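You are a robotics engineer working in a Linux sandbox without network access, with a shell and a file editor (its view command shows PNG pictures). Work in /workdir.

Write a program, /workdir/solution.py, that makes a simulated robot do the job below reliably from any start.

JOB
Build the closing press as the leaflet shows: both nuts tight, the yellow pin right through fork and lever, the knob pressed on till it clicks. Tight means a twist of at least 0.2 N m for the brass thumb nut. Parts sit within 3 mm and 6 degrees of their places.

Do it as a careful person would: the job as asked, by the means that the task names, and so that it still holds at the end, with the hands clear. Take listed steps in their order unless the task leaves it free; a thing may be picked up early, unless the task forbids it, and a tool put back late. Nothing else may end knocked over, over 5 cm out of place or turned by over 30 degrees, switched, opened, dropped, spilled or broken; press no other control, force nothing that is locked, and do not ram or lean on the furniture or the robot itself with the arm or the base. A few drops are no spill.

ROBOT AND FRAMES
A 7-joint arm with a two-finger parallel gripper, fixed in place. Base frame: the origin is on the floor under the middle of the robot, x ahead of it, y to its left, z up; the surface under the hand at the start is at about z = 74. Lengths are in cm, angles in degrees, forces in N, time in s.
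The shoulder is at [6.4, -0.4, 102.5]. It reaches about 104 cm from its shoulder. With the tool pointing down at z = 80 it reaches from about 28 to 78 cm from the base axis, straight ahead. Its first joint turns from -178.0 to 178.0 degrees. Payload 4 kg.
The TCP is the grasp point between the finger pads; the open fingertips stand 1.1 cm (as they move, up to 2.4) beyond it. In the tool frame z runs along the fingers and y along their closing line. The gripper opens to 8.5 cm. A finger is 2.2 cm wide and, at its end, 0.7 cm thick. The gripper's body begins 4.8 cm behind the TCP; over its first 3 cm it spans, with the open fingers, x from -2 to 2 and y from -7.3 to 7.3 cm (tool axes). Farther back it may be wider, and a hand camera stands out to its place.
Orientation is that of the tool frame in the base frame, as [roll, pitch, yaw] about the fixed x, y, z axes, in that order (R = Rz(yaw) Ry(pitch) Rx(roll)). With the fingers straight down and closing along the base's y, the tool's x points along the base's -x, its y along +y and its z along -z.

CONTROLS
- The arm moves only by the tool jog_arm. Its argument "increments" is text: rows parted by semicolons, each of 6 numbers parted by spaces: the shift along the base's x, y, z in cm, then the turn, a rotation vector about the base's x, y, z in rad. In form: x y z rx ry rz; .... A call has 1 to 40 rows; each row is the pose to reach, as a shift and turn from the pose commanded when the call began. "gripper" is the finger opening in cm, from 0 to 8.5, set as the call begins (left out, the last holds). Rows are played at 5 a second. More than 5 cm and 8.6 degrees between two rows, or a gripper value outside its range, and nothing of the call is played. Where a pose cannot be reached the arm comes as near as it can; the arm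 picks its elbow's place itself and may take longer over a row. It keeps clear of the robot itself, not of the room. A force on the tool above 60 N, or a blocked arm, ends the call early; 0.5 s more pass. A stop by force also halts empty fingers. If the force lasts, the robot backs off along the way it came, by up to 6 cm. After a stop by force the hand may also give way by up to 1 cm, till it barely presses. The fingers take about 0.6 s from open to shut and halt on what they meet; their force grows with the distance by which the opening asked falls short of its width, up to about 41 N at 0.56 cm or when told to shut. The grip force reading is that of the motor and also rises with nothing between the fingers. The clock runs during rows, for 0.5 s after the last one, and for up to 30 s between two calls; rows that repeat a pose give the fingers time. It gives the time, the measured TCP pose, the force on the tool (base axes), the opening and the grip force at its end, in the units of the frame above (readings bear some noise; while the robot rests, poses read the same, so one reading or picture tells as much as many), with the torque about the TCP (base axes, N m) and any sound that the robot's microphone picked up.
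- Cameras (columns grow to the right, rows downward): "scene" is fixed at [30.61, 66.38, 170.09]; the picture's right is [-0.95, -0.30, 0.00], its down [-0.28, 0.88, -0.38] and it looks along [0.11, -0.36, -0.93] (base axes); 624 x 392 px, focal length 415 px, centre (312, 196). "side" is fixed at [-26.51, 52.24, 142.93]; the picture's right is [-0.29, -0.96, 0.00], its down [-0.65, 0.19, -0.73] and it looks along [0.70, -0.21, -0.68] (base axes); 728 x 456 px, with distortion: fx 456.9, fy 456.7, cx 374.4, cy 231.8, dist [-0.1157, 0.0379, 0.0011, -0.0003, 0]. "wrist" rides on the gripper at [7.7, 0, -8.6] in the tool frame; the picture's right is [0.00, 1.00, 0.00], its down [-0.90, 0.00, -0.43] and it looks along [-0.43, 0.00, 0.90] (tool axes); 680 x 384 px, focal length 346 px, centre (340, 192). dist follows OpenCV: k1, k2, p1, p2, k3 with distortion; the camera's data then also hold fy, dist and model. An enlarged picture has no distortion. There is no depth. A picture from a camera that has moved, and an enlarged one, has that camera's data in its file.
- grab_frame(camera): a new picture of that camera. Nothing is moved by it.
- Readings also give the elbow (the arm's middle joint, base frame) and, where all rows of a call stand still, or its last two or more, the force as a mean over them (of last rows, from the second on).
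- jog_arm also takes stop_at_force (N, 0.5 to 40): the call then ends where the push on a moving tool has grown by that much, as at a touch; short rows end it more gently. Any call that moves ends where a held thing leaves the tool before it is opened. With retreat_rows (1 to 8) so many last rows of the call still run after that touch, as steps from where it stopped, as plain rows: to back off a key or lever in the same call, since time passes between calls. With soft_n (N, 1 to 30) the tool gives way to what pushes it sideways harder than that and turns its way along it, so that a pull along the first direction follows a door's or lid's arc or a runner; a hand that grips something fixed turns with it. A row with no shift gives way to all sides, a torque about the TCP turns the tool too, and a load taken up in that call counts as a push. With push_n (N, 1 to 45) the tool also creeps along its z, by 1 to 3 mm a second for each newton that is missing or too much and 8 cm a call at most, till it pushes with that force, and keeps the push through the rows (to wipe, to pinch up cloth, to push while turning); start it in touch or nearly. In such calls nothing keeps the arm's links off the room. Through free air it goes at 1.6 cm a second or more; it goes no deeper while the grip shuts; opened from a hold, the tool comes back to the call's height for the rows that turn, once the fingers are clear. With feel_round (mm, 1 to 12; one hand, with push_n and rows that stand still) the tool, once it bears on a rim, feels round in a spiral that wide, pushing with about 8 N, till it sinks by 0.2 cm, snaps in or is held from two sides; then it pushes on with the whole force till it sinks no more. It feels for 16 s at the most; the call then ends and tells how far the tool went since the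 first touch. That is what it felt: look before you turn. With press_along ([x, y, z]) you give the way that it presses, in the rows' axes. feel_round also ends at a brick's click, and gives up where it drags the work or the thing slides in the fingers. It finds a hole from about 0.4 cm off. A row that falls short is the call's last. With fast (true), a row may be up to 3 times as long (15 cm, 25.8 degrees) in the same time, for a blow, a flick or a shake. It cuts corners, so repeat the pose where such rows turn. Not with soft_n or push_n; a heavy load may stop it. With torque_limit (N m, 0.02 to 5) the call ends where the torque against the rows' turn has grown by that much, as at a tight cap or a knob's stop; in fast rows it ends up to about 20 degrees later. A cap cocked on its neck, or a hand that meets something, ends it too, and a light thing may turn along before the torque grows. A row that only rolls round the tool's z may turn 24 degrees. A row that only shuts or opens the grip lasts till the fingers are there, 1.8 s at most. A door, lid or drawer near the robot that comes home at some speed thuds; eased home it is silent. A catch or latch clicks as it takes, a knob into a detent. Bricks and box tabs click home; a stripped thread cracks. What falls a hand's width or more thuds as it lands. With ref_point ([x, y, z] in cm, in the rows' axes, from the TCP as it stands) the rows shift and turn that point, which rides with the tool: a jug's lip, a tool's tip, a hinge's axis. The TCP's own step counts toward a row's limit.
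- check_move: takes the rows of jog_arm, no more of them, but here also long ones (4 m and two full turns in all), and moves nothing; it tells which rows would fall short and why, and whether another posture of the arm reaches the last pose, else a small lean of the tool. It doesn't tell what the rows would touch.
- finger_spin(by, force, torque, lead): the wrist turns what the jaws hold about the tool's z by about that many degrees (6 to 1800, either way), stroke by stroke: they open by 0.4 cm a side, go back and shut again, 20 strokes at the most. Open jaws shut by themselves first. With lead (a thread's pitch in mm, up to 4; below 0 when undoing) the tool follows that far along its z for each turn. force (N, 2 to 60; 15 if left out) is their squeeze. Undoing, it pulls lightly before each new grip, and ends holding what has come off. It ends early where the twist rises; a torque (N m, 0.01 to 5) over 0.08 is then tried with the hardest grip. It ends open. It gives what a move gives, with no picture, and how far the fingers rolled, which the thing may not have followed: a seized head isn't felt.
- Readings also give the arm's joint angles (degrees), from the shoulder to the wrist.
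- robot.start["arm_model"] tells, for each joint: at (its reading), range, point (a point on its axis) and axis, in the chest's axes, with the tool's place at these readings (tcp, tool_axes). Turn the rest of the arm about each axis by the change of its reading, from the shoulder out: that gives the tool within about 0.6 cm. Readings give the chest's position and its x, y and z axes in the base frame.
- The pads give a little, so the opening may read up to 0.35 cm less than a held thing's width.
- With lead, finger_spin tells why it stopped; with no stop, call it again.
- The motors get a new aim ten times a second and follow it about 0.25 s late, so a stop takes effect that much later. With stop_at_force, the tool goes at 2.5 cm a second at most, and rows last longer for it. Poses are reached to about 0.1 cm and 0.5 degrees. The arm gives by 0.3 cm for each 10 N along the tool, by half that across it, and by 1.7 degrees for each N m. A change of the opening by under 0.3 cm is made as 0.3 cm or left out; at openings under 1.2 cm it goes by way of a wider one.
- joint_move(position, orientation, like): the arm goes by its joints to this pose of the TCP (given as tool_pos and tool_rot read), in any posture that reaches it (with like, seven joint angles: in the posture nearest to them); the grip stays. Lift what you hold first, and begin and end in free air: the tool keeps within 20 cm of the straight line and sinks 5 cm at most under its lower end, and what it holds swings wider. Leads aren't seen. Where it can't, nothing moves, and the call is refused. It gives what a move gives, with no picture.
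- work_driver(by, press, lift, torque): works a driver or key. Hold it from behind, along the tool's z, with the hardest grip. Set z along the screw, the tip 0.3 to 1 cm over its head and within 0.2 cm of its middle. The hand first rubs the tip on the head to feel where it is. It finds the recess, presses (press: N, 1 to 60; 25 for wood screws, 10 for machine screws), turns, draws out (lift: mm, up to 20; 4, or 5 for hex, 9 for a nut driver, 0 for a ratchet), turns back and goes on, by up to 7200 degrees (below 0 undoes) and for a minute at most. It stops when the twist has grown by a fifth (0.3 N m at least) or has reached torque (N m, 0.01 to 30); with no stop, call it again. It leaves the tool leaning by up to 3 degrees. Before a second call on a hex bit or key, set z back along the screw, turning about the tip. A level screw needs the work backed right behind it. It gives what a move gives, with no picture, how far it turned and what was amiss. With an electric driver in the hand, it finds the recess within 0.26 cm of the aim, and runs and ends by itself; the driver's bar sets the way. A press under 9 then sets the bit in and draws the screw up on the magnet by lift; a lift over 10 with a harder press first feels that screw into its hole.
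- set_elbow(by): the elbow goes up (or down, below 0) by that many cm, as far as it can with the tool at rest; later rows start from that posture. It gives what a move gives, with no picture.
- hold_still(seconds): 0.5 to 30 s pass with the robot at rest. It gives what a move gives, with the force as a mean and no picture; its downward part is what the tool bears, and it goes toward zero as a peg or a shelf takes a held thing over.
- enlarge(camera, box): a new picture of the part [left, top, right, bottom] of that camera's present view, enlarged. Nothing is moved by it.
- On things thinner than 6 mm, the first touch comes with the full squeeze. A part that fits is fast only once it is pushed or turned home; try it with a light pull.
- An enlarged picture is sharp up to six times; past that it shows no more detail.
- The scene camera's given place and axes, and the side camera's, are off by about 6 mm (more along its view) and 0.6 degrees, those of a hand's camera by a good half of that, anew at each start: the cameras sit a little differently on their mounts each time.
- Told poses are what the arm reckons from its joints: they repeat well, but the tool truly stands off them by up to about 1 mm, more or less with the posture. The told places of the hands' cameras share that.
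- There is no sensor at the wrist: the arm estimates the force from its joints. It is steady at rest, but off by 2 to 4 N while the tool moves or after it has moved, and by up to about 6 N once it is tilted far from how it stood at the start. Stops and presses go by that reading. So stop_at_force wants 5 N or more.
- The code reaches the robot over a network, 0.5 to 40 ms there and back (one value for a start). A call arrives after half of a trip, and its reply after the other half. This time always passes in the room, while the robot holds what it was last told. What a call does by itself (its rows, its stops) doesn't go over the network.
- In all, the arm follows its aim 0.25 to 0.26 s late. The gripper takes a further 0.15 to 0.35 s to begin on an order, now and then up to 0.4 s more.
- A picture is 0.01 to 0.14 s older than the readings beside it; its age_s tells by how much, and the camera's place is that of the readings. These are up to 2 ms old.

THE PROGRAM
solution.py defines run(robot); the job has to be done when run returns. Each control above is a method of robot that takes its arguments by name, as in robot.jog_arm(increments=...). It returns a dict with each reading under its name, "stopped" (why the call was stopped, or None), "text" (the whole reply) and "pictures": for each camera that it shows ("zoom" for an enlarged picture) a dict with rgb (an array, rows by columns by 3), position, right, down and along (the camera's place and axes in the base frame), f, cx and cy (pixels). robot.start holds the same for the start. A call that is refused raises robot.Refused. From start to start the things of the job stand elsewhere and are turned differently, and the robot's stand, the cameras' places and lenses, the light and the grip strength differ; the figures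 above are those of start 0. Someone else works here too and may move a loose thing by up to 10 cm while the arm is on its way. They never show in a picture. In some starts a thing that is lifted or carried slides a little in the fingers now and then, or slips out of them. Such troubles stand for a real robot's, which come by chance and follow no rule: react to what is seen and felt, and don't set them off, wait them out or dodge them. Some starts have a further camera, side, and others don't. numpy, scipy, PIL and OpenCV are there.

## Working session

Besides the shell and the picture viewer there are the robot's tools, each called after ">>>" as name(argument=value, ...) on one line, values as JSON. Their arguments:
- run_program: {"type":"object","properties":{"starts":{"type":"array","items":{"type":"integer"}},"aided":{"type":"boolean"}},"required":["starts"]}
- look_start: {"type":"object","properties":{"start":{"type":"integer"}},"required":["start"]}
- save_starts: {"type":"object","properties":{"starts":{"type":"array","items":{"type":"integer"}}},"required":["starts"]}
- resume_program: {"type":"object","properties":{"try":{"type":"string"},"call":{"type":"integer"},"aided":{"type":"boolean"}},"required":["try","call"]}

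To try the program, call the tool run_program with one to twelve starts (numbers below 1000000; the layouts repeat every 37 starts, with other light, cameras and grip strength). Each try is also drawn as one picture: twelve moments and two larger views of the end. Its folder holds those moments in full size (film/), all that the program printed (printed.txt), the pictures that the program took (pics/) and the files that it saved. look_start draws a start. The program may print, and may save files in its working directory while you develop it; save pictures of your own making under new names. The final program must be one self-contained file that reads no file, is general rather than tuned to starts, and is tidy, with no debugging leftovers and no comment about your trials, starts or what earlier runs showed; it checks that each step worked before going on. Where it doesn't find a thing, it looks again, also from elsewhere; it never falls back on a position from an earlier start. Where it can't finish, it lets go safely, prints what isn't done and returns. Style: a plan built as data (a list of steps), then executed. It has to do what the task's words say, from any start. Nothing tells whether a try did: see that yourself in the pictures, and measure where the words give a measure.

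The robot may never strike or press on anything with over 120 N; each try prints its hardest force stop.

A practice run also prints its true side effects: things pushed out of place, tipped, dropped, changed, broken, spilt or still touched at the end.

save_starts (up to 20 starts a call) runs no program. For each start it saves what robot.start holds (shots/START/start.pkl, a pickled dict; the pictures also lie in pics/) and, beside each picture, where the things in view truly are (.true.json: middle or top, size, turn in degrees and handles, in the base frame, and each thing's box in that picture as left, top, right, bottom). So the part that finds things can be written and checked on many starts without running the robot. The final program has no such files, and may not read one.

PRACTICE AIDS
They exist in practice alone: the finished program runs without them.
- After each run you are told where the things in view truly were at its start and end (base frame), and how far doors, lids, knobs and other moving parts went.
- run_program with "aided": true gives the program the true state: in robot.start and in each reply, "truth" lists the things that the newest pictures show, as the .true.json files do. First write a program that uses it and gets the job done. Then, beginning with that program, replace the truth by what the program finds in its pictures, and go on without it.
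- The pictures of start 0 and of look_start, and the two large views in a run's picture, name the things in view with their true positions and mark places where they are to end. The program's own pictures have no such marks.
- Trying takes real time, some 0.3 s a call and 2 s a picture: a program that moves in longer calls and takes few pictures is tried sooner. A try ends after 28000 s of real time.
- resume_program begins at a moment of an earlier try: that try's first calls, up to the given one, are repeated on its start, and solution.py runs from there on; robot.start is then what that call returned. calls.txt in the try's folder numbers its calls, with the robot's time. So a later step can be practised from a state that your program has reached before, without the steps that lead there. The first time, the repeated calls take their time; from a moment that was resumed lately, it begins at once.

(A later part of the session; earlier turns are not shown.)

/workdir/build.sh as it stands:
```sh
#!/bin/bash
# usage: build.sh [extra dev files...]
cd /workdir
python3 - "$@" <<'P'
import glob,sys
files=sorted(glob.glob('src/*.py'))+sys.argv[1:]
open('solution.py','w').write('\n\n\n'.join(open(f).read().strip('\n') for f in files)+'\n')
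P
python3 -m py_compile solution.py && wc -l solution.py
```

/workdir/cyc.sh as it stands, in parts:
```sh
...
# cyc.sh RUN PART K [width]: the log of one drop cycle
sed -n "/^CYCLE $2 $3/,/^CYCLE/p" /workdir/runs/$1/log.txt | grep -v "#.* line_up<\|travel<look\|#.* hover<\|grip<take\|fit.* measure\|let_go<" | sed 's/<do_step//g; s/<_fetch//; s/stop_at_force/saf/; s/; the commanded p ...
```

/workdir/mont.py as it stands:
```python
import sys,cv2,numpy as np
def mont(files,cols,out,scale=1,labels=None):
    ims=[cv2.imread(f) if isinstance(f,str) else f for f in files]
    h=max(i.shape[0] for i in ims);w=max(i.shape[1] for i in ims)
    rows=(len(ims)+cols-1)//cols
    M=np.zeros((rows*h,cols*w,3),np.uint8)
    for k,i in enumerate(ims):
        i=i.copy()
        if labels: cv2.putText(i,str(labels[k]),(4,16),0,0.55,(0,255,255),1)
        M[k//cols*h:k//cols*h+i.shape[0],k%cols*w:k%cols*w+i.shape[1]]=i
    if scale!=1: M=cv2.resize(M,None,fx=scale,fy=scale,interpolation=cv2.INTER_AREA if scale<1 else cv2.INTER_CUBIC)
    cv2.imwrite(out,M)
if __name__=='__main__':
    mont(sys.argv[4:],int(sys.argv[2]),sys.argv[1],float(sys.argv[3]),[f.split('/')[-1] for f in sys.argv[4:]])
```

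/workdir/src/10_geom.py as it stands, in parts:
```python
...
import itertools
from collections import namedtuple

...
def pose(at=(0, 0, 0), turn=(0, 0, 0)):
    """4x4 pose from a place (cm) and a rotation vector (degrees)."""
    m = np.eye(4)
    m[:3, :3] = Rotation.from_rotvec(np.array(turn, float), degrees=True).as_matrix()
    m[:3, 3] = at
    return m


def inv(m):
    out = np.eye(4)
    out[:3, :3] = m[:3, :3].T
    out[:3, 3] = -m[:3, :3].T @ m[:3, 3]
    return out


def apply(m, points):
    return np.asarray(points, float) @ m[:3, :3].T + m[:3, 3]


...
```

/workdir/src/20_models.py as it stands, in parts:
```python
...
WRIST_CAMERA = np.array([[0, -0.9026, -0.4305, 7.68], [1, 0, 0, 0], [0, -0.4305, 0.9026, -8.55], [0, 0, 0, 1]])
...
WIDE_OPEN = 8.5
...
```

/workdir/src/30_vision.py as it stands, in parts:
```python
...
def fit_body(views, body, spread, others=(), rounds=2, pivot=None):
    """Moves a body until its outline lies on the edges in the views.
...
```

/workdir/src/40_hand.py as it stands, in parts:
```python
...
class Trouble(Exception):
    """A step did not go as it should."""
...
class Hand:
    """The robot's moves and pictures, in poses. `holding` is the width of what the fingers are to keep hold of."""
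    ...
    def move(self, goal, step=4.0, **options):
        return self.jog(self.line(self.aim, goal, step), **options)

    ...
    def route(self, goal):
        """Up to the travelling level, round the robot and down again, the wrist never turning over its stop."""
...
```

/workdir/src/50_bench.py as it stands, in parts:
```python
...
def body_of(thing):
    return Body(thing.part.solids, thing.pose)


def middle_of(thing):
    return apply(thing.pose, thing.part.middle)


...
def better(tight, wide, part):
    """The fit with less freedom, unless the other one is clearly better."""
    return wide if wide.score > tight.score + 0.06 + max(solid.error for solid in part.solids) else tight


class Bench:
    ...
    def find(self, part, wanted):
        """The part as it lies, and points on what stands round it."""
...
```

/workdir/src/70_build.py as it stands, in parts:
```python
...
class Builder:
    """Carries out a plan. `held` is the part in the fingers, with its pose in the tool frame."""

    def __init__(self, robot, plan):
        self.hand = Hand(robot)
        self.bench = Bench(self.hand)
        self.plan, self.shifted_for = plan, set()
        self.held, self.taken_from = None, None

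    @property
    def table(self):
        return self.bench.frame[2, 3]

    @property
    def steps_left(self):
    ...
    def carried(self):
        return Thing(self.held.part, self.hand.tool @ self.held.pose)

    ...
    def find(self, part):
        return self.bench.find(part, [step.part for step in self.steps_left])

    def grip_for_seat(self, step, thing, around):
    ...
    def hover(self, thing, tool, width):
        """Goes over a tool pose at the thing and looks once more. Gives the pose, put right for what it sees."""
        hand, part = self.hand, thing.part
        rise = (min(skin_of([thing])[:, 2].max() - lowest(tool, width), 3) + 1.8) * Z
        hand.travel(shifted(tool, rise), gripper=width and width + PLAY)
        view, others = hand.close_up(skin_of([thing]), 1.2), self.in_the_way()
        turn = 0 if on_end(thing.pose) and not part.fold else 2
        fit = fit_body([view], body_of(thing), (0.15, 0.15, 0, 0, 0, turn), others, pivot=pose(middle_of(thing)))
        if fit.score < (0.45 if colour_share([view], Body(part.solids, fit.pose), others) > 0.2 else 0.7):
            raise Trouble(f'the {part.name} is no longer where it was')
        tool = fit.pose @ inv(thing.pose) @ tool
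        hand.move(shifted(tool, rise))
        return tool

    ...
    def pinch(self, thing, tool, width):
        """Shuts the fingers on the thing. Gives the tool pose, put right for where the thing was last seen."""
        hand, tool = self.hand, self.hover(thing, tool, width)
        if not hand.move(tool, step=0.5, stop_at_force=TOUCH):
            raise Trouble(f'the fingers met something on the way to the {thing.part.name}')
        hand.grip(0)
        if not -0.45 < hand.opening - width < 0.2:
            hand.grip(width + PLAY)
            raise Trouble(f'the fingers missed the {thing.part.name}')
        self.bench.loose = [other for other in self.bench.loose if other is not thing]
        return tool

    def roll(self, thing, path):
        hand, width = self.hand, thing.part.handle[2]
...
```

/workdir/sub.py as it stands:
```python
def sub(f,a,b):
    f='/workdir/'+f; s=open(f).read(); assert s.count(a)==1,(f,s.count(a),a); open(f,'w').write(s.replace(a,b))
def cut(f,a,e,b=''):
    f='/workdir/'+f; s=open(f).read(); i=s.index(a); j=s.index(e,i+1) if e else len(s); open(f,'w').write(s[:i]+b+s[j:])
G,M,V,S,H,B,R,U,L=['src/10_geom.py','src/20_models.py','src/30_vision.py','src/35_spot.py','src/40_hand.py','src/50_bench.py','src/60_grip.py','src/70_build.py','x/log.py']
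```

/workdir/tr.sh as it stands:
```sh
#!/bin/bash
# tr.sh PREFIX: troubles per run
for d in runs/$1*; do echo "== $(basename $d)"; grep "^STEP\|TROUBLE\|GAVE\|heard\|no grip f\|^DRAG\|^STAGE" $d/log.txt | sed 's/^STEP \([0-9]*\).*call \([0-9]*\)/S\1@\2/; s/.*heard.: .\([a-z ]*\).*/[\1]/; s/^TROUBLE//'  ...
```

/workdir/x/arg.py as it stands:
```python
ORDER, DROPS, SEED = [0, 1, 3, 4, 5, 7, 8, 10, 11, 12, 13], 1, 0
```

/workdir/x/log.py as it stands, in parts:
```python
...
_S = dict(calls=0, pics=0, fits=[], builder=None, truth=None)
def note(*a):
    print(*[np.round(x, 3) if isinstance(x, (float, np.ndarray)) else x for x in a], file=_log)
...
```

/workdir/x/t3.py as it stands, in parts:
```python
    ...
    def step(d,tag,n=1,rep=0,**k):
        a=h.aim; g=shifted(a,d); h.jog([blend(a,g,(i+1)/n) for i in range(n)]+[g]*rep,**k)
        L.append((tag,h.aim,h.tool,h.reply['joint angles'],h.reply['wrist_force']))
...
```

View /workdir/v/a.png

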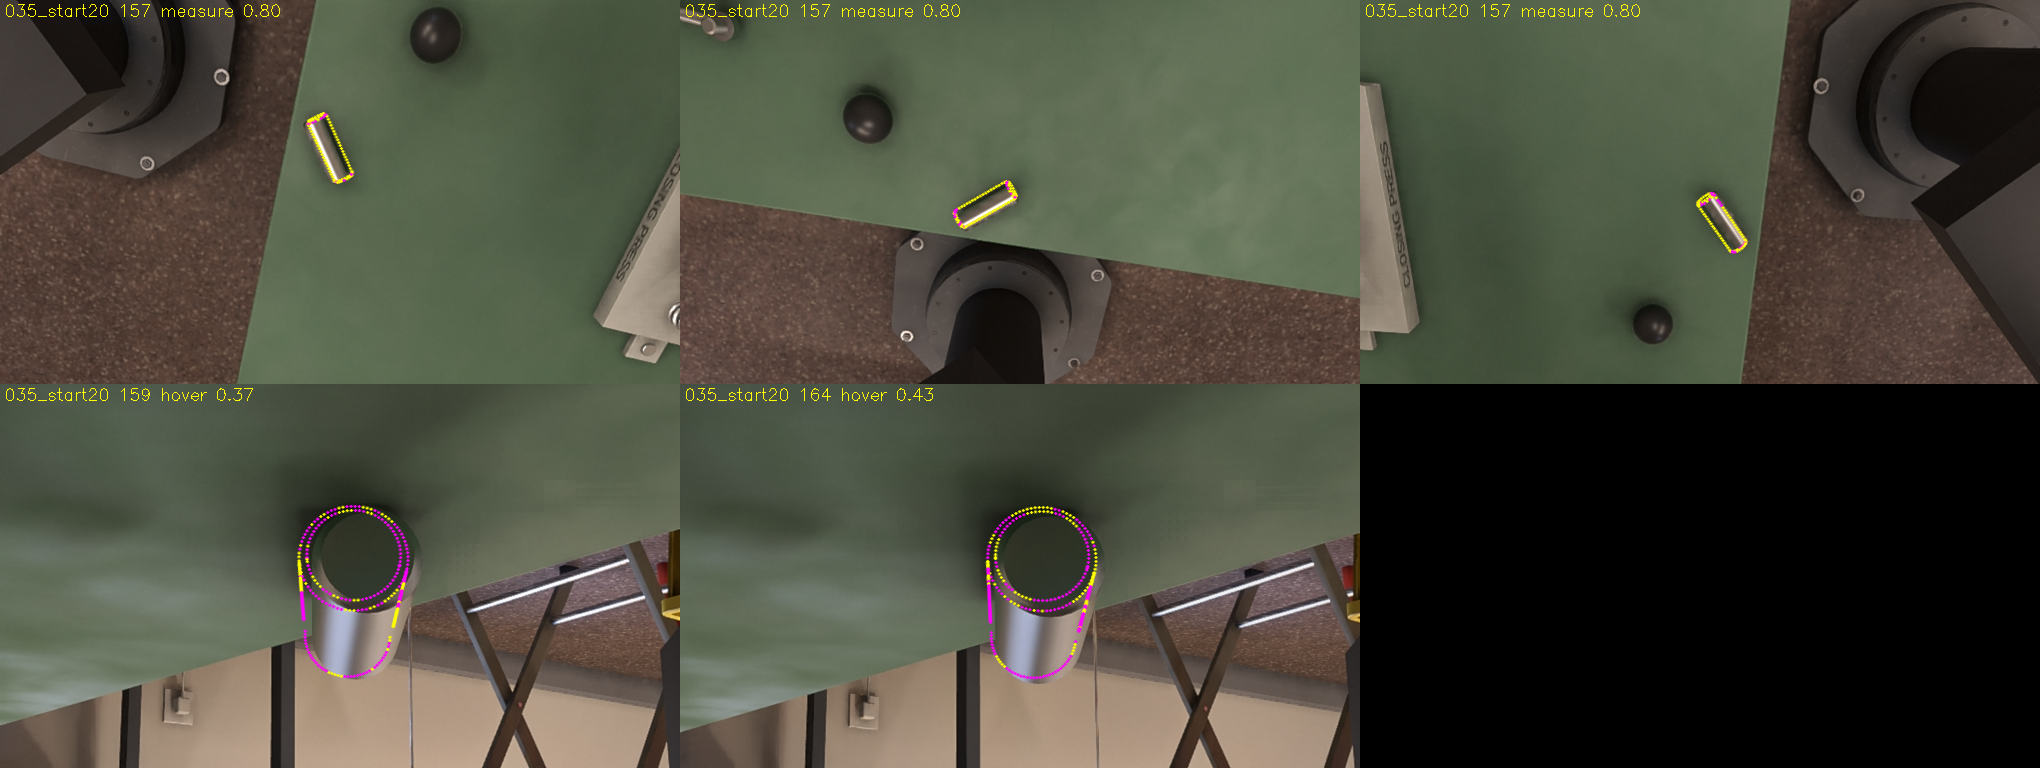

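```bash
cd /workdir && for s in 6 13 14 16 17 19 20 24 36; do echo -n "$s: "; sed -n '/^STEP 8/,/^STEP 10/p' runs/035_start$s/log.txt | grep "finger_spin\|torque_limit\|^STEP 9" | sed "s/.*'torque': \([0-9.]*\)}.*twist at the wrist rose.*fingers rolled': \([0-9.]*\).*/T\1:\2/; s/.*fingers rolled': \([0-9.]*\).*/s\1/; s/.*torque_limit.*q7=[-0-9]* *$/w/; s/.*torque_limit.*/W/; s/^STEP.*/|/" | tr '\n' ' '; echo; done; grep -m2 "finger_spin" runs/035_start6/log.txt | cut -c1-330; grep -h "knob" runs/035_start6/log.txt | tail -3 | cut -c1-200
```

```text
6: s800.0 s800.0 T0.3:599.0 W W w T0.3:22.0 | s800.0 s800.0 T0.3:613.0 w w w T0.3:22.0 
13: s800.0 s800.0 T0.3:649.0 w w w T0.3:133.0 | s800.0 s800.0 T0.3:607.0 w w w T0.3:38.0 
14: s800.0 s800.0 T0.3:611.0 w w w T0.3:11.0 | s800.0 s800.0 T0.3:603.0 w W W T0.3:17.0 
16: s800.0 s800.0 T0.3:611.0 w w w T0.3:2.0 | s800.0 s800.0 T0.3:594.0 w W w T0.3:17.0 
17: s800.0 s800.0 T0.3:592.0 w W W T0.3:22.0 | s800.0 s800.0 T0.3:597.0 w W w T0.3:21.0 
19: s800.0 s800.0 T0.3:623.0 w w w T0.3:2.0 | s800.0 s800.0 T0.3:613.0 w w w T0.3:21.0 
20: s800.0 s800.0 T0.3:593.0 w w w T0.3:52.0 | s800.0 s800.0 T0.3:609.0 w w w T0.3:633.0 
24: s800.0 s800.0 T0.3:607.0 w w w T0.3:72.0 | s800.0 s800.0 T0.3:657.0 w w w T0.3:313.0 
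36: s800.0 s800.0 T0.3:593.0 w w w T0.3:22.0 | s800.0 s800.0 T0.3:592.0 W W w T0.3:2.0 
  #344 t662 finger_spin screw_tight<do {'by': 800, 'lead': 1.25, 'torque': 0.3} p[42.39, 50.94, 88.23] F[-2.3, -0.9, 0.0] w4.09 q3=31 q7=-165  {'fingers rolled': 800.0, 'strokes': 5}
  #347 t721 finger_spin screw_tight<do {'by': 800, 'lead': 1.25, 'torque': 0.3} p[42.35, 50.93, 87.79] F[-0.4, -0.3, 1.1] w3.96 q3=29 q7=-166  {'fingers rolled': 800.0, 'strokes': 5}
 fit194 inspect knob score 0.72 n119 d[-0.08  0.01 -0.05] r[ 0.  0. -0.] truth-fit [ 0.02 -0.01 -0.17] tilt 1 yaw -38.0
 fit195 inspect knob score 0.59 n121 d[ 0.07 -0.03 -0.65] r[ 0.  0. -0.] truth-fit [ 0.16  0.06 -0.38] tilt 1 yaw -38.0
 fit196 inspect knob score 0.41 n124 d[ 0.01  0.16 -0.48] r[ 0.  0. -0.] truth-fit [-0.02  0.16 -1.35] tilt 1 yaw -38.0
```

```bash
cd /workdir && cat > t_nut.py <<'E'
import re,sys,glob
for f in sorted(glob.glob(f'runs/{sys.argv[1]}*/log.txt')):
    t=open(f).read(); out=[]
    for k in (8,9):
        m=re.search(rf'^STEP {k} .*?(?=^STEP|\Z)',t,re.S|re.M)
        if not m: continue
        y=[float(v) for v in re.findall(r'inspect thumb nut.*yaw (\S+)',m[0])]
        if y: out.append(int((y[0]-y[-1])%360+2160))
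    print(f.split('/')[1],out)
E
python3 t_nut.py 035; python3 t_nut.py 032
```

```text
035_start13 [2208, 2194]
035_start14 [2196, 2196]
035_start16 [2197, 2196]
035_start17 [2197, 2198]
035_start19 [2195, 2196]
035_start20 [2194, 2216]
035_start24 [2193, 2197]
035_start36 [2198, 2199]
035_start6 [2199, 2198]
032_start1 [2196, 2199]
032_start10 [2205, 2207]
032_start14 []
032_start17 [2196, 2196]
032_start18 [2198, 2200]
032_start5 [2199, 2203]
032_start6 [2198, 2195]
032_start8 [2205, 2200]
032_start9 [2194, 2204]
```

```bash
cd /workdir && python3 - <<'E'
from sub import *
sub(U,'''        fit = fit_body([view], body_of(thing), (0.15, 0.15, 0, 0, 0, turn), others, pivot=pose(middle_of(thing)))
        if fit.score''','''        fit = better(*(fit_body([view], body_of(thing), spread, others, pivot=pose(middle_of(thing)))
                       for spread in ((0.15, 0.15, 0, 0, 0, turn), (0.45, 0.45, 0.1, 0, 0, 2 * turn))), part)
        if fit.score''')
sub(U,'''        self.held, self.taken_from = None, None

''','''        self.held, self.taken_from = None, None
        self.shunned = deque(maxlen=2)

''')
sub(U,'''    """Carries out a plan. `held` is the part in the fingers, with its pose in the tool frame."""
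''','''    """Carries out a plan.

    held: the part in the fingers, with its pose in the tool frame.
    shunned: where the camera stood in grips that came to nothing; the next grip has to keep it elsewhere.
    """
''')
sub(U,'''        return self.bench.find(part, [step.part for step in self.steps_left])
''','''        thing, around = self.bench.find(part, [step.part for step in self.steps_left])
        return thing, np.vstack([around, *self.shunned])
''')
sub(U,'''        hand, tool = self.hand, self.hover(thing, tool, width)
        if not hand.move(tool, step=0.5''','''        self.shunned.append(apply(tool @ WRIST_CAMERA, -Z))
        hand, tool = self.hand, self.hover(thing, tool, width)
        if not hand.move(tool, step=0.5''')
sub(U,'''        self.bench.loose = [other for other in self.bench.loose if other is not thing]
        return tool
''','''        self.bench.loose = [other for other in self.bench.loose if other is not thing]
        self.shunned.clear()
        return tool
''')
sub(G,"from collections import namedtuple","from collections import deque, namedtuple")
E
python3 -c "
from dev import *
print(apply(WRIST_CAMERA,-Z))"
```

```text
[ 8.111  0.    -9.453]
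```

```bash
cd /workdir && for d in runs/032* runs/035*; do grep -B1 "slipped out" $d/log.txt | grep "#" | sed "s/^ */$(basename $d) /; s/<do_step//; s/  */ /g" | cut -c1-190; grep -A30 "slipped out" $d/log.txt | grep "^EXAM" | head -2 | cut -c1-170; done
```

```text
032_start14 #182 t325 travel<line_up<insert<do p[40.32, 55.69, 96.74] F[-1.0, 1.6, 0.3] w0.0 q3=-21 q7=74 stopped in row 8: the held thing left the tool; the commanded pose is now the measur
032_start14 #313 t539 travel<line_up<insert<do p[46.43, 34.78, 96.79] F[0.6, -0.7, -0.7] w0.0 q3=8 q7=-20 stopped in row 7: the held thing left the tool; the commanded pose is now the measur
032_start17 #179 t348 take<fetch<do p[31.46, 36.13, 78.21] F[-1.4, 1.6, -1.8] w0.0 q3=-14 q7=66 stopped in row 2: the held thing left the tool; the commanded pose is now the measured one 
032_start8 #230 t412 take<fetch<do p[23.2, 58.56, 78.07] F[-0.2, -1.1, -0.6] w0.0 q3=24 q7=-7 stopped in row 2: the held thing left the tool; the commanded pose is now the measured one 
032_start8 #907 t2119 travel<line_up<insert<do p[60.13, 39.1, 80.88] F[0.3, -2.7, -1.5] w0.0 q3=9 q7=-2 stopped in row 1: the held thing left the tool; the commanded pose is now the measured
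035_start13 #257 t499 travel<line_up<insert<do p[37.51, -25.26, 96.08] F[1.2, 1.3, 3.2] w0.0 q3=1 q7=14 stopped in row 5: the held thing left the tool; the commanded pose is now the measured
035_start14 #99 t183 travel<line_up<insert<do p[55.12, 36.45, 96.78] F[-1.3, 0.7, 0.4] w0.0 q3=-5 q7=29 stopped in row 7: the held thing left the tool; the commanded pose is now the measured
035_start14 #553 t1314 travel<line_up<insert<do p[14.9, 54.16, 81.75] F[-0.6, 1.6, -0.7] w0.0 q3=1 q7=-101 stopped in row 2: the held thing left the tool; the commanded pose is now the measu
035_start16 #591 t1428 travel<line_up<insert<do p[63.65, 16.89, 97.17] F[0.6, -1.1, 0.2] w0.0 q3=-3 q7=53 stopped in row 11: the held thing left the tool; the commanded pose is now the measu
035_start17 #606 t1472 travel<line_up<insert<do p[29.27, 47.91, 96.83] F[-1.9, 3.0, -0.3] w0.0 q3=8 q7=-92 stopped in row 9: the held thing left the tool; the commanded pose is now the measu
035_start20 #288 t549 travel<line_up<insert<do p[45.57, 27.96, 97.59] F[-0.1, 0.8, -1.3] w0.0 q3=16 q7=-99 stopped in row 6: the held thing left the tool; the commanded pose is now the measu
035_start20 #867 t1980 travel<line_up<insert<do p[18.01, 54.16, 97.64] F[-2.0, 0.3, -1.2] w0.0 q3=-32 q7=31 stopped in row 6: the held thing left the tool; the commanded pose is now the meas
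035_start20 #895 t2035 travel<line_up<insert<do p[19.07, 54.67, 90.9] F[-0.9, 0.4, -1.8] w0.0 q3=-38 q7=120 stopped in row 4: the held thing left the tool; the commanded pose is now the meas
```

```bash
cd /workdir && cat > x/drop2.py <<'E'
_travel = Hand.travel
_D = dict(rng=None, steps=set())
def _tr(hand, goal, **k):
    b = _S['builder']; index = len(b.bench.built) - 1
    if _D['rng'] is None:
        _D['rng'] = np.random.default_rng(int(abs(hand.robot.start['tool_pos'][0]) * 100) + SEED)
        _D['steps'] = set(_D['rng'].choice(POOL, DROPS, replace=False).tolist()); note('WILL DROP', _D['steps'])
    if b.held and index in _D['steps'] and _sys._getframe(1).f_code.co_name == 'line_up':
        _D['steps'].discard(index); path = hand.route(goal); n = min(int(_D['rng'].integers(3, 9)), len(path) - 4)
        hand.jog(path[:n]); width, hand.holding = hand.holding, None
        hand.jog(path[n:n + 3], gripper=WIDE_OPEN); hand.holding = width; hand.opening = 0
        note('DROPPED', b.held.part.name, apply(inv(b.bench.frame), middle_of(b.carried())).round(1)); hand.jog = _once(hand)
        raise Trouble('test drop')
    return _travel(hand, goal, **k)
def _once(hand):
    def jog(*a, **k):
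        del hand.jog; return hand.jog(*a, **k)
    return jog
Hand.travel = _tr
E
echo "POOL, DROPS, SEED = [0, 1, 3, 4, 5, 8, 10, 11, 12, 13], 3, 0" > x/arg.py; ./build.sh x/log.py x/arg.py x/drop2.py
cat > fin.py <<'E'
"""fin.py PREFIX: per run, steps done and what gave up"""
import sys,glob,re
for d in sorted(glob.glob(f'runs/{sys.argv[1]}*')):
    t=open(d+'/log.txt').read()
    print(d[5:],'done',len(re.findall('^DONE',t,re.M)),re.findall('^GAVE UP.*',t,re.M),re.findall('^DROPPED (.*?) \[',t,re.M),'slips',t.count('slipped out'))
E
```

```text
1905 solution.py
```

>>> run_program(starts=[11,28,29,30,31,32,34,35,33], aided=true)

```text
start 11: the program ran to its end; ended at 5455 s after 2751 calls; force stops 0; side effects: none; picture: runs/036_start11/film.png
truly, at the start (base frame, cm): brass die middle [58.2, -24.0, 75.1], turned 154.0 degrees; ram bar middle [28.9, 24.4, 74.7], turned 79.0 degrees; black punch middle [57.2, -0.9, 75.9], turned 54.0 degrees; blue bridge middle [33.6, -19.7, 76.5], turned -167.0 degrees; push rod middle [61.8, 5.0, 75.9], turned 174.0 degrees; steel lever middle [31.2, 2.0, 75.4], turned -13.0 degrees; yellow pivot pin middle [50.5, -10.8, 74.6], turned -175.0 degrees; return spring middle [56.2, 10.3, 76.2], turned -36.0 degrees; red spacer middle [59.3, 17.2, 75.0], turned -26.0 degrees; return spring middle [41.8, -9.3, 76.2], turned 96.0 degrees; red spacer middle [44.8, 14.5, 75.0], turned 91.0 degrees; black ball knob middle [29.9, -10.7, 75.3], turned -51.0 degrees; brass thumb nut middle [44.9, 20.4, 74.7], turned 130.0 degrees; brass thumb nut middle [39.1, -3.5, 74.7], turned 23.0 degrees; pin rack middle [54.0, -17.5, 75.1], turned -90.0 degrees
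truly, at the end (base frame, cm): brass die middle [51.0, 0.5, 75.9], turned -90.0 degrees; ram bar middle [51.0, 0.5, 80.8], turned 90.0 degrees; black punch middle [35.0, 23.9, 75.9], turned 14.0 degrees; blue bridge middle [33.6, -19.7, 76.5], turned -167.0 degrees; push rod middle [61.8, 5.0, 75.9], turned 174.0 degrees; steel lever middle [31.2, 2.0, 75.4], turned -13.0 degrees; yellow pivot pin middle [50.5, -10.8, 74.6], turned -175.0 degrees; return spring middle [51.0, -5.0, 77.8], turned -22.0 degrees; red spacer middle [59.3, 17.2, 75.0], turned -26.0 degrees; return spring middle [51.0, 6.0, 77.8], turned 113.0 degrees; red spacer middle [47.2, 14.8, 75.0], turned 120.0 degrees; black ball knob middle [29.9, -10.7, 75.3], turned -51.0 degrees; brass thumb nut middle [44.6, 20.4, 74.7], turned 129.0 degrees; brass thumb nut middle [39.1, -3.5, 74.7], turned 23.0 degrees; grey outlet spout middle [49.5, 34.8, 78.3], turned -90.0 degrees; red catch cup middle [38.5, 35.0, 76.4], turned -90.0 degrees
Stopped: the punch does not go into its place. Not done: punch into the ram bar, left spacer, right spacer, bridge onto the posts, left thumb nut, right thumb nut, push rod into the bridge, lever into the fork, pin through fork and lever, knob onto the lever
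real 3345 cpu 1416 pics 1079

start 28: the program ran to its end; ended at 1772 s after 750 calls; force stops 0; side effects: none; picture: runs/036_start28/film.png
truly, at the start (base frame, cm): brass die middle [66.6, 32.5, 75.1], turned -146.0 degrees; ram bar middle [42.7, 61.2, 74.7], turned 138.0 degrees; black punch middle [59.1, 37.9, 75.9], turned -101.0 degrees; blue bridge middle [45.3, 25.6, 76.5], turned -44.0 degrees; push rod middle [36.6, 36.8, 75.9], turned -13.0 degrees; steel lever middle [27.3, 39.3, 75.4], turned -38.0 degrees; yellow pivot pin middle [51.1, 35.1, 74.6], turned 86.0 degrees; return spring middle [38.0, 57.9, 76.2], turned 105.0 degrees; red spacer middle [20.6, 39.0, 75.0], turned 41.0 degrees; return spring middle [45.9, 38.7, 76.2], turned -141.0 degrees; red spacer middle [24.6, 55.6, 75.0], turned -155.0 degrees; black ball knob middle [35.0, 31.0, 75.3], turned -94.0 degrees; brass thumb nut middle [33.9, 62.6, 74.7], turned 83.0 degrees; brass thumb nut middle [33.7, 49.4, 74.7], turned -50.0 degrees; red catch cup middle [13.1, 62.6, 76.4], turned -45.0 degrees; grey outlet spout middle [21.0, 70.2, 78.3], turned -45.0 degrees
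truly, at the end (base frame, cm): brass die middle [46.3, 47.1, 75.9], turned -45.0 degrees; ram bar middle [46.3, 47.0, 80.8], turned 135.0 degrees; black punch middle [46.4, 47.1, 80.6], turned -85.0 degrees; blue bridge middle [47.6, 48.3, 86.1], turned -45.0 degrees; push rod middle [46.3, 47.1, 84.4], turned -16.0 degrees; steel lever middle [45.3, 46.3, 87.7], turned -48.0 degrees; yellow pivot pin middle [49.7, 49.3, 87.4], turned -45.0 degrees; return spring middle [42.4, 51.0, 77.8], turned 81.0 degrees; red spacer middle [42.4, 50.9, 82.5], turned 10.0 degrees; return spring middle [50.2, 43.2, 77.8], turned -165.0 degrees; red spacer middle [50.1, 43.1, 82.5], turned 175.0 degrees; black ball knob middle [47.3, 43.3, 76.9], turned 57.0 degrees; brass thumb nut middle [42.4, 50.9, 85.7], turned 80.0 degrees; brass thumb nut middle [50.2, 43.2, 85.7], turned -89.0 degrees; pin rack middle [61.2, 36.4, 75.1], turned -45.0 degrees; leaflet middle [61.8, 64.2, 87.3], turned -40.0 degrees
Stopped: the knob does not go into its place. Not done: knob onto the lever
real 1149 cpu 195 pics 248

start 29: the program ran to its end; ended at 669 s after 315 calls; force stops 0; side effects: none; picture: runs/036_start29/film.png
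truly, at the start (base frame, cm): brass die middle [42.1, 29.2, 75.1], turned 113.0 degrees; ram bar middle [18.7, 50.5, 74.7], turned -48.0 degrees; black punch middle [53.3, 34.0, 75.9], turned 24.0 degrees; blue bridge middle [34.0, 39.2, 76.5], turned -53.0 degrees; push rod middle [30.2, 63.0, 75.9], turned -117.0 degrees; steel lever middle [14.9, 45.6, 75.4], turned -135.0 degrees; yellow pivot pin middle [49.8, 49.3, 74.6], turned 4.0 degrees; return spring middle [12.7, 58.6, 76.2], turned -19.0 degrees; red spacer middle [24.7, 75.1, 75.0], turned 20.0 degrees; return spring middle [39.9, 58.2, 76.2], turned 172.0 degrees; red spacer middle [8.5, 44.6, 75.0], turned -107.0 degrees; black ball knob middle [21.4, 34.8, 75.3], turned 116.0 degrees; brass thumb nut middle [4.3, 59.9, 74.7], turned -155.0 degrees; brass thumb nut middle [26.7, 50.3, 74.7], turned -18.0 degrees; pin rack middle [50.6, 40.0, 75.1], turned -45.0 degrees
truly, at the end (base frame, cm): brass die middle [35.7, 50.6, 75.9], turned 135.0 degrees; ram bar middle [18.7, 50.5, 74.7], turned -48.0 degrees; black punch middle [53.3, 34.0, 75.9], turned 24.0 degrees; blue bridge middle [34.0, 39.2, 76.5], turned -53.0 degrees; push rod middle [30.2, 63.0, 75.9], turned -117.0 degrees; steel lever middle [14.9, 45.6, 75.4], turned -135.0 degrees; yellow pivot pin middle [49.8, 49.3, 74.6], turned 4.0 degrees; return spring middle [41.4, 54.3, 75.6], turned 142.0 degrees; red spacer middle [24.7, 75.1, 75.0], turned 20.0 degrees; return spring middle [31.8, 54.5, 77.8], turned -147.0 degrees; red spacer middle [8.5, 44.6, 75.0], turned -107.0 degrees; black ball knob middle [21.4, 34.8, 75.3], turned 116.0 degrees; brass thumb nut middle [4.3, 59.9, 74.7], turned -155.0 degrees; brass thumb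 nut middle [26.7, 50.3, 74.7], turned -18.0 degrees; pin rack middle [50.6, 40.0, 75.1], turned -45.0 degrees; leaflet middle [54.2, 65.4, 87.3], turned -45.0 degrees
Stopped: the spring does not go into its place. Not done: right spring, ram bar onto the posts, punch into the ram bar, left spacer, right spacer, bridge onto the posts, left thumb nut, right thumb nut, push rod into the bridge, lever into the fork, pin through fork and lever, knob onto the lever
real 592 cpu 145 pics 130

start 30: the program ran to its end; ended at 1714 s after 759 calls; force stops 0; side effects: none; picture: runs/036_start30/film.png
truly, at the start (base frame, cm): brass die middle [46.8, 49.2, 75.1], turned 111.0 degrees; ram bar middle [16.1, 53.8, 74.7], turned -47.0 degrees; black punch middle [46.7, 42.6, 75.9], turned -138.0 degrees; blue bridge middle [37.7, 32.6, 76.5], turned 50.0 degrees; push rod middle [52.3, 41.8, 75.9], turned -59.0 degrees; steel lever middle [25.4, 40.5, 75.4], turned -138.0 degrees; yellow pivot pin middle [46.6, 25.6, 74.6], turned 109.0 degrees; return spring middle [33.3, 59.1, 76.2], turned 145.0 degrees; red spacer middle [30.9, 65.4, 75.0], turned 116.0 degrees; return spring middle [13.8, 45.6, 76.2], turned -73.0 degrees; red spacer middle [7.0, 45.0, 75.0], turned 66.0 degrees; black ball knob middle [32.4, 21.6, 75.3], turned 43.0 degrees; brass thumb nut middle [9.8, 50.8, 74.7], turned -78.0 degrees; brass thumb nut middle [23.8, 53.4, 74.7], turned -131.0 degrees; red catch cup middle [6.0, 62.6, 76.4], turned -45.0 degrees; grey outlet spout middle [13.9, 70.2, 78.3], turned -45.0 degrees
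truly, at the end (base frame, cm): brass die middle [39.3, 47.0, 75.9], turned -45.0 degrees; ram bar middle [39.2, 47.1, 80.8], turned -45.0 degrees; black punch middle [39.2, 47.1, 80.6], turned -33.0 degrees; blue bridge middle [40.4, 48.3, 86.1], turned -45.0 degrees; push rod middle [39.2, 47.1, 84.4], turned -59.0 degrees; steel lever middle [38.2, 46.2, 87.7], turned -45.0 degrees; yellow pivot pin middle [42.5, 49.3, 87.4], turned -45.0 degrees; return spring middle [35.4, 51.0, 77.8], turned 141.0 degrees; red spacer middle [43.1, 43.1, 82.5], turned -172.0 degrees; return spring middle [43.1, 43.1, 77.8], turned -113.0 degrees; red spacer middle [35.3, 50.9, 82.5], turned 35.0 degrees; black ball knob middle [34.3, 42.3, 88.9], turned 83.0 degrees; brass thumb nut middle [43.1, 43.2, 85.7], turned -165.0 degrees; brass thumb nut middle [35.3, 50.9, 85.7], turned 42.0 degrees; pin rack middle [54.1, 36.4, 75.1], turned -45.0 degrees; leaflet middle [53.7, 65.3, 87.3], turned -47.0 degrees
real 1094 cpu 158 pics 256

start 31: the program ran to its end; ended at 2113 s after 937 calls; force stops 0; side effects: none; picture: runs/036_start31/film.png
truly, at the start (base frame, cm): brass die middle [41.7, 31.8, 75.1], turned -70.0 degrees; ram bar middle [27.3, 57.2, 74.7], turned 43.0 degrees; black punch middle [39.2, 24.8, 75.9], turned 154.0 degrees; blue bridge middle [52.1, 22.4, 76.5], turned -22.0 degrees; push rod middle [44.0, 41.7, 75.9], turned -96.0 degrees; steel lever middle [36.7, 43.8, 75.4], turned -35.0 degrees; yellow pivot pin middle [66.9, 44.7, 74.6], turned -75.0 degrees; return spring middle [55.0, 57.6, 76.2], turned -106.0 degrees; red spacer middle [58.1, 46.8, 75.0], turned 50.0 degrees; return spring middle [56.8, 52.1, 76.2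], turned 62.0 degrees; red spacer middle [50.4, 52.0, 75.0], turned 52.0 degrees; black ball knob middle [23.1, 38.4, 75.3], turned -142.0 degrees; brass thumb nut middle [33.7, 48.9, 74.7], turned -150.0 degrees; brass thumb nut middle [42.4, 54.5, 74.7], turned 74.0 degrees; red catch cup middle [16.6, 59.1, 76.4], turned -45.0 degrees; white thumb nut middle [7.4, 61.2, 74.7], turned -45.0 degrees
truly, at the end (base frame, cm): brass die middle [49.9, 43.5, 75.9], turned -45.0 degrees; ram bar middle [49.8, 43.5, 80.8], turned -45.0 degrees; black punch middle [49.9, 43.6, 80.6], turned -57.0 degrees; blue bridge middle [51.0, 44.8, 86.1], turned -45.0 degrees; push rod middle [49.8, 43.6, 84.4], turned -125.0 degrees; steel lever middle [48.8, 42.8, 87.7], turned -48.0 degrees; yellow pivot pin middle [53.2, 45.8, 87.4], turned -46.0 degrees; return spring middle [45.9, 47.4, 77.8], turned -113.0 degrees; red spacer middle [46.0, 47.4, 82.5], turned 49.0 degrees; return spring middle [53.8, 39.6, 77.8], turned 67.0 degrees; red spacer middle [53.7, 39.6, 82.5], turned 53.0 degrees; black ball knob middle [44.6, 39.1, 89.0], turned 2.0 degrees; brass thumb nut middle [53.7, 39.6, 85.7], turned 153.0 degrees; brass thumb nut middle [45.9, 47.4, 85.7], turned 117.0 degrees; pin rack middle [64.7, 32.9, 75.1], turned -45.0 degrees
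real 1366 cpu 210 pics 306

start 32: the program ran to its end; ended at 1600 s after 686 calls; force stops 0; side effects: none; picture: runs/036_start32/film.png
truly, at the start (base frame, cm): brass die middle [40.8, 28.8, 75.1], turned 45.0 degrees; ram bar middle [10.7, 46.7, 74.7], turned -164.0 degrees; black punch middle [50.0, 17.3, 75.9], turned 20.0 degrees; blue bridge middle [37.4, 10.7, 76.5], turned 121.0 degrees; push rod middle [59.4, 27.3, 75.9], turned 22.0 degrees; steel lever middle [17.6, 43.5, 75.4], turned 135.0 degrees; yellow pivot pin middle [52.2, 46.1, 74.6], turned -62.0 degrees; return spring middle [29.3, 66.2, 76.2], turned -54.0 degrees; red spacer middle [18.3, 35.4, 75.0], turned -16.0 degrees; return spring middle [37.8, 49.0, 76.2], turned 0.0 degrees; red spacer middle [17.0, 29.1, 75.0], turned -22.0 degrees; black ball knob middle [28.9, 23.2, 75.3], turned -131.0 degrees; brass thumb nut middle [25.3, 58.1, 74.7], turned -73.0 degrees; brass thumb nut middle [30.9, 52.0, 74.7], turned 15.0 degrees; pin rack middle [54.1, 29.4, 75.1], turned -45.0 degrees
truly, at the end (base frame, cm): brass die middle [39.2, 40.0, 75.9], turned 135.0 degrees; ram bar middle [39.2, 40.0, 80.8], turned -45.0 degrees; black punch middle [39.2, 40.0, 80.6], turned -141.0 degrees; blue bridge middle [40.5, 41.2, 86.1], turned -45.0 degrees; push rod middle [39.2, 40.0, 84.4], turned 37.0 degrees; steel lever middle [38.3, 39.1, 87.7], turned -45.0 degrees; yellow pivot pin middle [42.5, 42.2, 87.4], turned -46.0 degrees; return spring middle [35.4, 43.9, 77.8], turned -55.0 degrees; red spacer middle [43.1, 36.1, 82.5], turned -47.0 degrees; return spring middle [43.1, 36.0, 77.8], turned 18.0 degrees; red spacer middle [35.3, 43.9, 82.5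], turned -53.0 degrees; black ball knob middle [34.3, 35.2, 89.0], turned -131.0 degrees; brass thumb nut middle [43.1, 36.1, 85.7], turned -155.0 degrees; brass thumb nut middle [35.3, 43.9, 85.7], turned -87.0 degrees; pin rack middle [54.1, 29.4, 75.1], turned -45.0 degrees; leaflet middle [56.3, 63.6, 87.3], turned -47.0 degrees
real 1025 cpu 140 pics 223

start 34: the program ran to its end; ended at 563 s after 315 calls; force stops 0; side effects: none; picture: runs/036_start34/film.png
truly, at the start (base frame, cm): brass die middle [36.1, 28.0, 75.1], turned 162.0 degrees; ram bar middle [47.4, 23.5, 74.7], turned 173.0 degrees; black punch middle [45.3, -24.9, 75.9], turned 79.0 degrees; blue bridge middle [30.5, -15.8, 76.5], turned 106.0 degrees; push rod middle [39.9, -11.5, 75.9], turned -163.0 degrees; steel lever middle [29.6, 15.4, 75.4], turned 6.0 degrees; yellow pivot pin middle [57.6, -10.2, 74.6], turned 179.0 degrees; return spring middle [58.1, 12.7, 76.2], turned -14.0 degrees; red spacer middle [61.9, -1.5, 75.0], turned -153.0 degrees; return spring middle [52.0, 11.5, 76.2], turned -27.0 degrees; red spacer middle [59.5, 20.4, 75.0], turned 142.0 degrees; black ball knob middle [33.9, -4.2, 75.3], turned -72.0 degrees; brass thumb nut middle [39.1, 3.0, 74.7], turned 91.0 degrees; brass thumb nut middle [41.5, -4.2, 74.7], turned 165.0 degrees; pin rack middle [54.0, -17.5, 75.1], turned -90.0 degrees
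truly, at the end (base frame, cm): brass die middle [51.0, 0.5, 75.9], turned -90.0 degrees; ram bar middle [51.0, 0.5, 80.8], turned -90.0 degrees; black punch middle [40.2, -11.8, 74.8], turned -47.0 degrees; blue bridge middle [30.5, -15.8, 76.5], turned 106.0 degrees; push rod middle [37.4, -11.0, 74.6], turned -96.0 degrees; steel lever middle [29.6, 15.4, 75.4], turned 6.0 degrees; yellow pivot pin middle [57.6, -10.2, 74.6], turned 179.0 degrees; return spring middle [51.0, 6.0, 77.8], turned -26.0 degrees; red spacer middle [61.9, -1.5, 75.0], turned -153.0 degrees; return spring middle [50.9, -5.0, 77.8], turned 58.0 degrees; red spacer middle [59.5, 20.4, 75.0], turned 142.0 degrees; black ball knob middle [33.9, -4.2, 75.3], turned -72.0 degrees; brass thumb nut middle [39.1, 3.0, 74.7], turned 91.0 degrees; brass thumb nut middle [41.5, -4.2, 74.7], turned 165.0 degrees; pin rack middle [54.0, -17.5, 75.1], turned -90.0 degrees; leaflet middle [79.7, 0.6, 87.3], turned -86.0 degrees
Stopped: the punch does not go into its place. Not done: punch into the ram bar, left spacer, right spacer, bridge onto the posts, left thumb nut, right thumb nut, push rod into the bridge, lever into the fork, pin through fork and lever, knob onto the lever
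real 495 cpu 99 pics 114

start 35: the program ran to its end; ended at 1993 s after 874 calls; force stops 0; side effects: press knob on the floor; picture: runs/036_start35/film.png
truly, at the start (base frame, cm): brass die middle [36.2, 54.0, 75.1], turned -171.0 degrees; ram bar middle [28.2, 30.1, 74.7], turned 42.0 degrees; black punch middle [48.4, 38.4, 75.9], turned 115.0 degrees; blue bridge middle [35.4, 19.7, 76.5], turned -40.0 degrees; push rod middle [44.2, 22.2, 75.9], turned 152.0 degrees; steel lever middle [18.3, 44.5, 75.4], turned 62.0 degrees; yellow pivot pin middle [43.8, 49.6, 74.6], turned -126.0 degrees; return spring middle [8.8, 53.5, 76.2], turned 121.0 degrees; red spacer middle [25.9, 70.6, 75.0], turned -44.0 degrees; return spring middle [27.2, 54.7, 76.2], turned 19.0 degrees; red spacer middle [14.7, 39.2, 75.0], turned -23.0 degrees; black ball knob middle [19.0, 53.3, 75.3], turned 166.0 degrees; brass thumb nut middle [27.7, 62.5, 74.7], turned 145.0 degrees; brass thumb nut middle [29.3, 40.1, 74.7], turned 36.0 degrees; pin rack middle [50.5, 32.9, 75.1], turned -45.0 degrees
truly, at the end (base frame, cm): brass die middle [35.7, 43.5, 75.9], turned -45.0 degrees; ram bar middle [35.7, 43.5, 80.8], turned 135.0 degrees; black punch middle [35.7, 43.6, 80.6], turned 116.0 degrees; blue bridge middle [36.9, 44.7, 86.1], turned -45.0 degrees; push rod middle [35.7, 43.5, 84.4], turned 46.0 degrees; steel lever middle [34.7, 42.7, 87.7], turned -47.0 degrees; yellow pivot pin middle [39.0, 45.8, 87.4], turned -46.0 degrees; return spring middle [31.8, 47.3, 77.8], turned 74.0 degrees; red spacer middle [39.5, 39.6, 82.5], turned -44.0 degrees; return spring middle [39.6, 39.6, 77.8], turned -24.0 degrees; red spacer middle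 [31.7, 47.4, 82.5], turned -58.0 degrees; black ball knob middle [44.0, -9.1, 1.3], turned -160.0 degrees; brass thumb nut middle [31.8, 47.4, 85.7], turned 90.0 degrees; brass thumb nut middle [39.6, 39.6, 85.7], turned 6.0 degrees; red catch cup middle [2.5, 59.0, 76.4], turned -45.0 degrees; white thumb nut middle [-6.7, 61.2, 74.7], turned -45.0 degrees
Stopped: the knob is not to be seen. Not done: knob onto the lever
real 1304 cpu 198 pics 306

start 33: the program ran to its end; ended at 1799 s after 787 calls; force stops 0; side effects: none; picture: runs/036_start33/film.png
truly, at the start (base frame, cm): brass die middle [28.0, 14.3, 75.1], turned 56.0 degrees; ram bar middle [59.5, 8.1, 74.7], turned -68.0 degrees; black punch middle [39.7, -8.0, 75.9], turned -78.0 degrees; blue bridge middle [34.1, -22.8, 76.5], turned -43.0 degrees; push rod middle [44.2, -18.5, 75.9], turned -165.0 degrees; steel lever middle [33.9, 9.6, 75.4], turned 178.0 degrees; yellow pivot pin middle [60.5, -28.8, 74.6], turned 47.0 degrees; return spring middle [53.2, -13.2, 76.2], turned -74.0 degrees; red spacer middle [25.0, 1.0, 75.0], turned 90.0 degrees; return spring middle [47.7, -16.2, 76.2], turned 132.0 degrees; red spacer middle [32.0, -2.6, 75.0], turned -125.0 degrees; black ball knob middle [26.7, -9.2, 75.3], turned -171.0 degrees; brass thumb nut middle [52.1, 10.2, 74.7], turned -151.0 degrees; brass thumb nut middle [44.1, -6.7, 74.7], turned 13.0 degrees; grey outlet spout middle [49.5, 29.8, 78.3], turned -90.0 degrees; yellow funnel middle [56.3, 31.0, 77.8], turned -90.0 degrees
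truly, at the end (base frame, cm): brass die middle [51.0, -4.5, 75.9], turned 90.0 degrees; ram bar middle [51.0, -4.5, 80.8], turned 90.0 degrees; black punch middle [51.0, -4.5, 80.6], turned -107.0 degrees; blue bridge middle [52.7, -4.5, 86.1], turned -90.0 degrees; push rod middle [51.0, -4.5, 84.4], turned -136.0 degrees; steel lever middle [49.7, -4.5, 87.7], turned -90.0 degrees; yellow pivot pin middle [55.0, -5.3, 87.4], turned -91.0 degrees; return spring middle [51.0, 1.0, 77.8], turned -35.0 degrees; red spacer middle [51.0, 1.0, 82.5], turned 90.0 degrees; return spring middle [51.0, -10.1, 77.8], turned 100.0 degrees; red spacer middle [50.9, -10.0, 82.5], turned -125.0 degrees; black ball knob middle [44.2, -4.5, 88.9], turned -141.0 degrees; brass thumb nut middle [51.0, 1.0, 85.7], turned 125.0 degrees; brass thumb nut middle [51.0, -10.0, 85.7], turned -56.0 degrees; pin rack middle [54.0, -22.5, 75.1], turned -90.0 degrees; leaflet middle [79.2, 0.5, 87.3], turned -82.0 degrees
real 1154 cpu 194 pics 257
```

```bash
cd /workdir; python3 fin.py 036; ./tr.sh 036 520
```

```text
036_start11 done 4 ['GAVE UP the punch does not go into its place'] ['ram bar'] slips 0
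036_start28 done 13 ['GAVE UP the knob does not go into its place'] ['thumb nut', 'pin', 'knob'] slips 0
036_start29 done 2 ['GAVE UP the spring does not go into its place'] ['spring'] slips 1
036_start30 done 14 [] ['spacer', 'thumb nut', 'knob'] slips 0
036_start31 done 14 [] ['ram bar', 'punch', 'knob'] slips 2
036_start32 done 14 [] ['punch', 'thumb nut', 'pin'] slips 0
036_start33 done 14 [] ['die', 'spring', 'ram bar'] slips 1
036_start34 done 4 ['GAVE UP the punch does not go into its place'] ['punch'] slips 0
036_start35 done 13 ['GAVE UP the knob is not to be seen'] ['spacer', 'push rod', 'knob'] slips 0
== 036_start11
 S3@126; [thud]; test drop; no grip fetch ram bar; DRAG ram bar [-4.33 2.5 0. ]; no grip fetch ram bar; STAGE ram bar [-22.25 1.75 0. ]; S4@236; the punch is no longer where it was; no grip fetch punch; STAGE punch [-23.5 -16. 0. ]; no grip fetch punch; STAGE punch [-22. 1.75 0. ]; no grip fetch punch; STAGE punch [-23.5 -16. 0. ]; no grip fetch punch; STAGE punch [-22. 1.75 0. ]; no grip fetch punch; STAGE punch [-23.75 -16.25 0. ]; the punch cannot be gripped for its seat; no grip fetch punch; STAGE punch [-22. 1

== 036_start28
 S0@42; no grip fetch die; STAGE die [-25.25 -18.5 0. ]; S8@308; test drop; S12@512; [thud]; test drop; no grip fetch pin; STAGE pin [-24.25 -18. 0. ]; S13@622; [thud]; test drop; [thud]; no grip fetch knob; DRAG knob None; the fingers have no room at the knob; no grip fetch knob; DRAG knob None; the fingers have no room at the knob; no grip fetch knob; DRAG knob None; the fingers have no room at the knob; no grip fetch knob; DRAG knob None; the fingers have no room at the knob; no grip fetch knob; DRAG knob None; 

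== 036_start29
 S1@70; [thud]; test drop; [thud]; the part slipped out of the fingers; S2@154; no grip fetch spring; STAGE spring [ 20.5 -17.25 0. ]; the spring is no longer where it was; no grip fetch spring; STAGE spring [ 20.5 -17.5 0. ]; the spring is no longer where it was; no grip fetch spring; DRAG spring [2.9 0.78 0. ]; the spring is no longer where it was; no grip fetch spring; DRAG spring [2.9 0.78 0. ]; the spring is no longer where it was; no grip fetch spring; DRAG spring [2.9 0.78 0. ]; the spring is no longer where

== 036_start30
 DRAG die [1.41 1.41 0. ]; S5@203; [thud]; test drop; STAGE spacer [-23.75 -9. 0. ]; the spacer is no longer where it was; S6@299; no grip fetch spacer; STAGE spacer [-23.75 -9. 0. ]; S8@423; [thud]; test drop; S13@666; [thud]; test drop; [snap];

== 036_start31
 S0@41; [thud]; the part slipped out of the fingers; S3@147; [thud]; test drop; S4@197; [thud]; test drop; no grip fetch punch; DRAG punch [-2.83 -2.83 0. ]; no grip fetch punch; DRAG punch [-2. -3.46 0. ]; no grip fetch punch; DRAG punch [-1.03 -3.86 0. ]; no grip fetch punch; DRAG punch [-2.12 -2.12 0. ]; no grip fetch punch; DRAG punch [-1.5 -2.6 0. ]; the punch cannot be gripped for its seat; no grip fetch punch; DRAG punch [-0.78 -2.9 0. ]; no grip fetch punch; DRAG punch [-0.78 -2.9 0. ]; no grip fetch punch;

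== 036_start32
 S4@150; [thud]; test drop; no grip fetch punch; DRAG punch [-4.24 -4.24 0. ]; no grip fetch punch; DRAG punch [4.24 4.24 0. ]; no grip fetch punch; STAGE punch [-26.5 -19.5 0. ]; no grip fetch punch; STAGE punch [ 21.25 -10.5 0. ]; S8@396; [thud]; test drop; S12@591; [thud]; test drop; S13@650; [snap];

== 036_start33
 S0@44; test drop; no grip fetch die; DRAG die [ 5.8 -1.55 0. ]; no grip fetch die; DRAG die [ 5.8 -1.55 0. ]; no grip fetch die; STAGE die [-22. -5.75 0. ]; S1@164; test drop; S3@214; [thud]; test drop; S4@266; [thud]; the part slipped out of the fingers; no grip fetch punch; STAGE punch [-21.25 -7.5 0. ]; no grip fetch punch; STAGE punch [-21.75 6. 0. ]; no grip fetch punch; STAGE punch [-21.5 -7.5 0. ]; S13@743; [snap];

== 036_start34
 S0@42; no grip fetch die; STAGE die [-13.25 -11.5 0. ]; S4@200; test drop; no grip fetch punch; DRAG punch None; the fingers have no room at the punch; no grip fetch punch; DRAG punch None; the fingers have no room at the punch; no grip fetch punch; DRAG punch None; the fingers have no room at the punch; no grip fetch punch; DRAG punch None; the fingers have no room at the punch; no grip fetch punch; DRAG punch None; the fingers have no room at the punch; no grip fetch punch; DRAG punch None; the fingers have no r

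== 036_start35
 S4@151; the punch is no longer where it was; no grip fetch punch; STAGE punch [-25.5 -18.5 0. ]; no grip fetch punch; STAGE punch [ 0.25 -17. 0. ]; S5@281; test drop; S10@509; test drop; no grip fetch push rod; DRAG push rod [0. 2. 0.]; no grip fetch push rod; STAGE push rod [-25.5 -18.5 0. ]; S12@654; no grip fetch pin; STAGE pin [-24.5 -18. 0. ]; S13@734; [thud]; test drop; [thud] x2; GAVE UP the knob is not to be seen;
/workdir/fin.py:5: SyntaxWarning: invalid escape sequence '\['
  print(d[5:],'done',len(re.findall('^DONE',t,re.M)),re.findall('^GAVE UP.*',t,re.M),re.findall('^DROPPED (.*?) \[',t,re.M),'slips',t.count('slipped out'))
```

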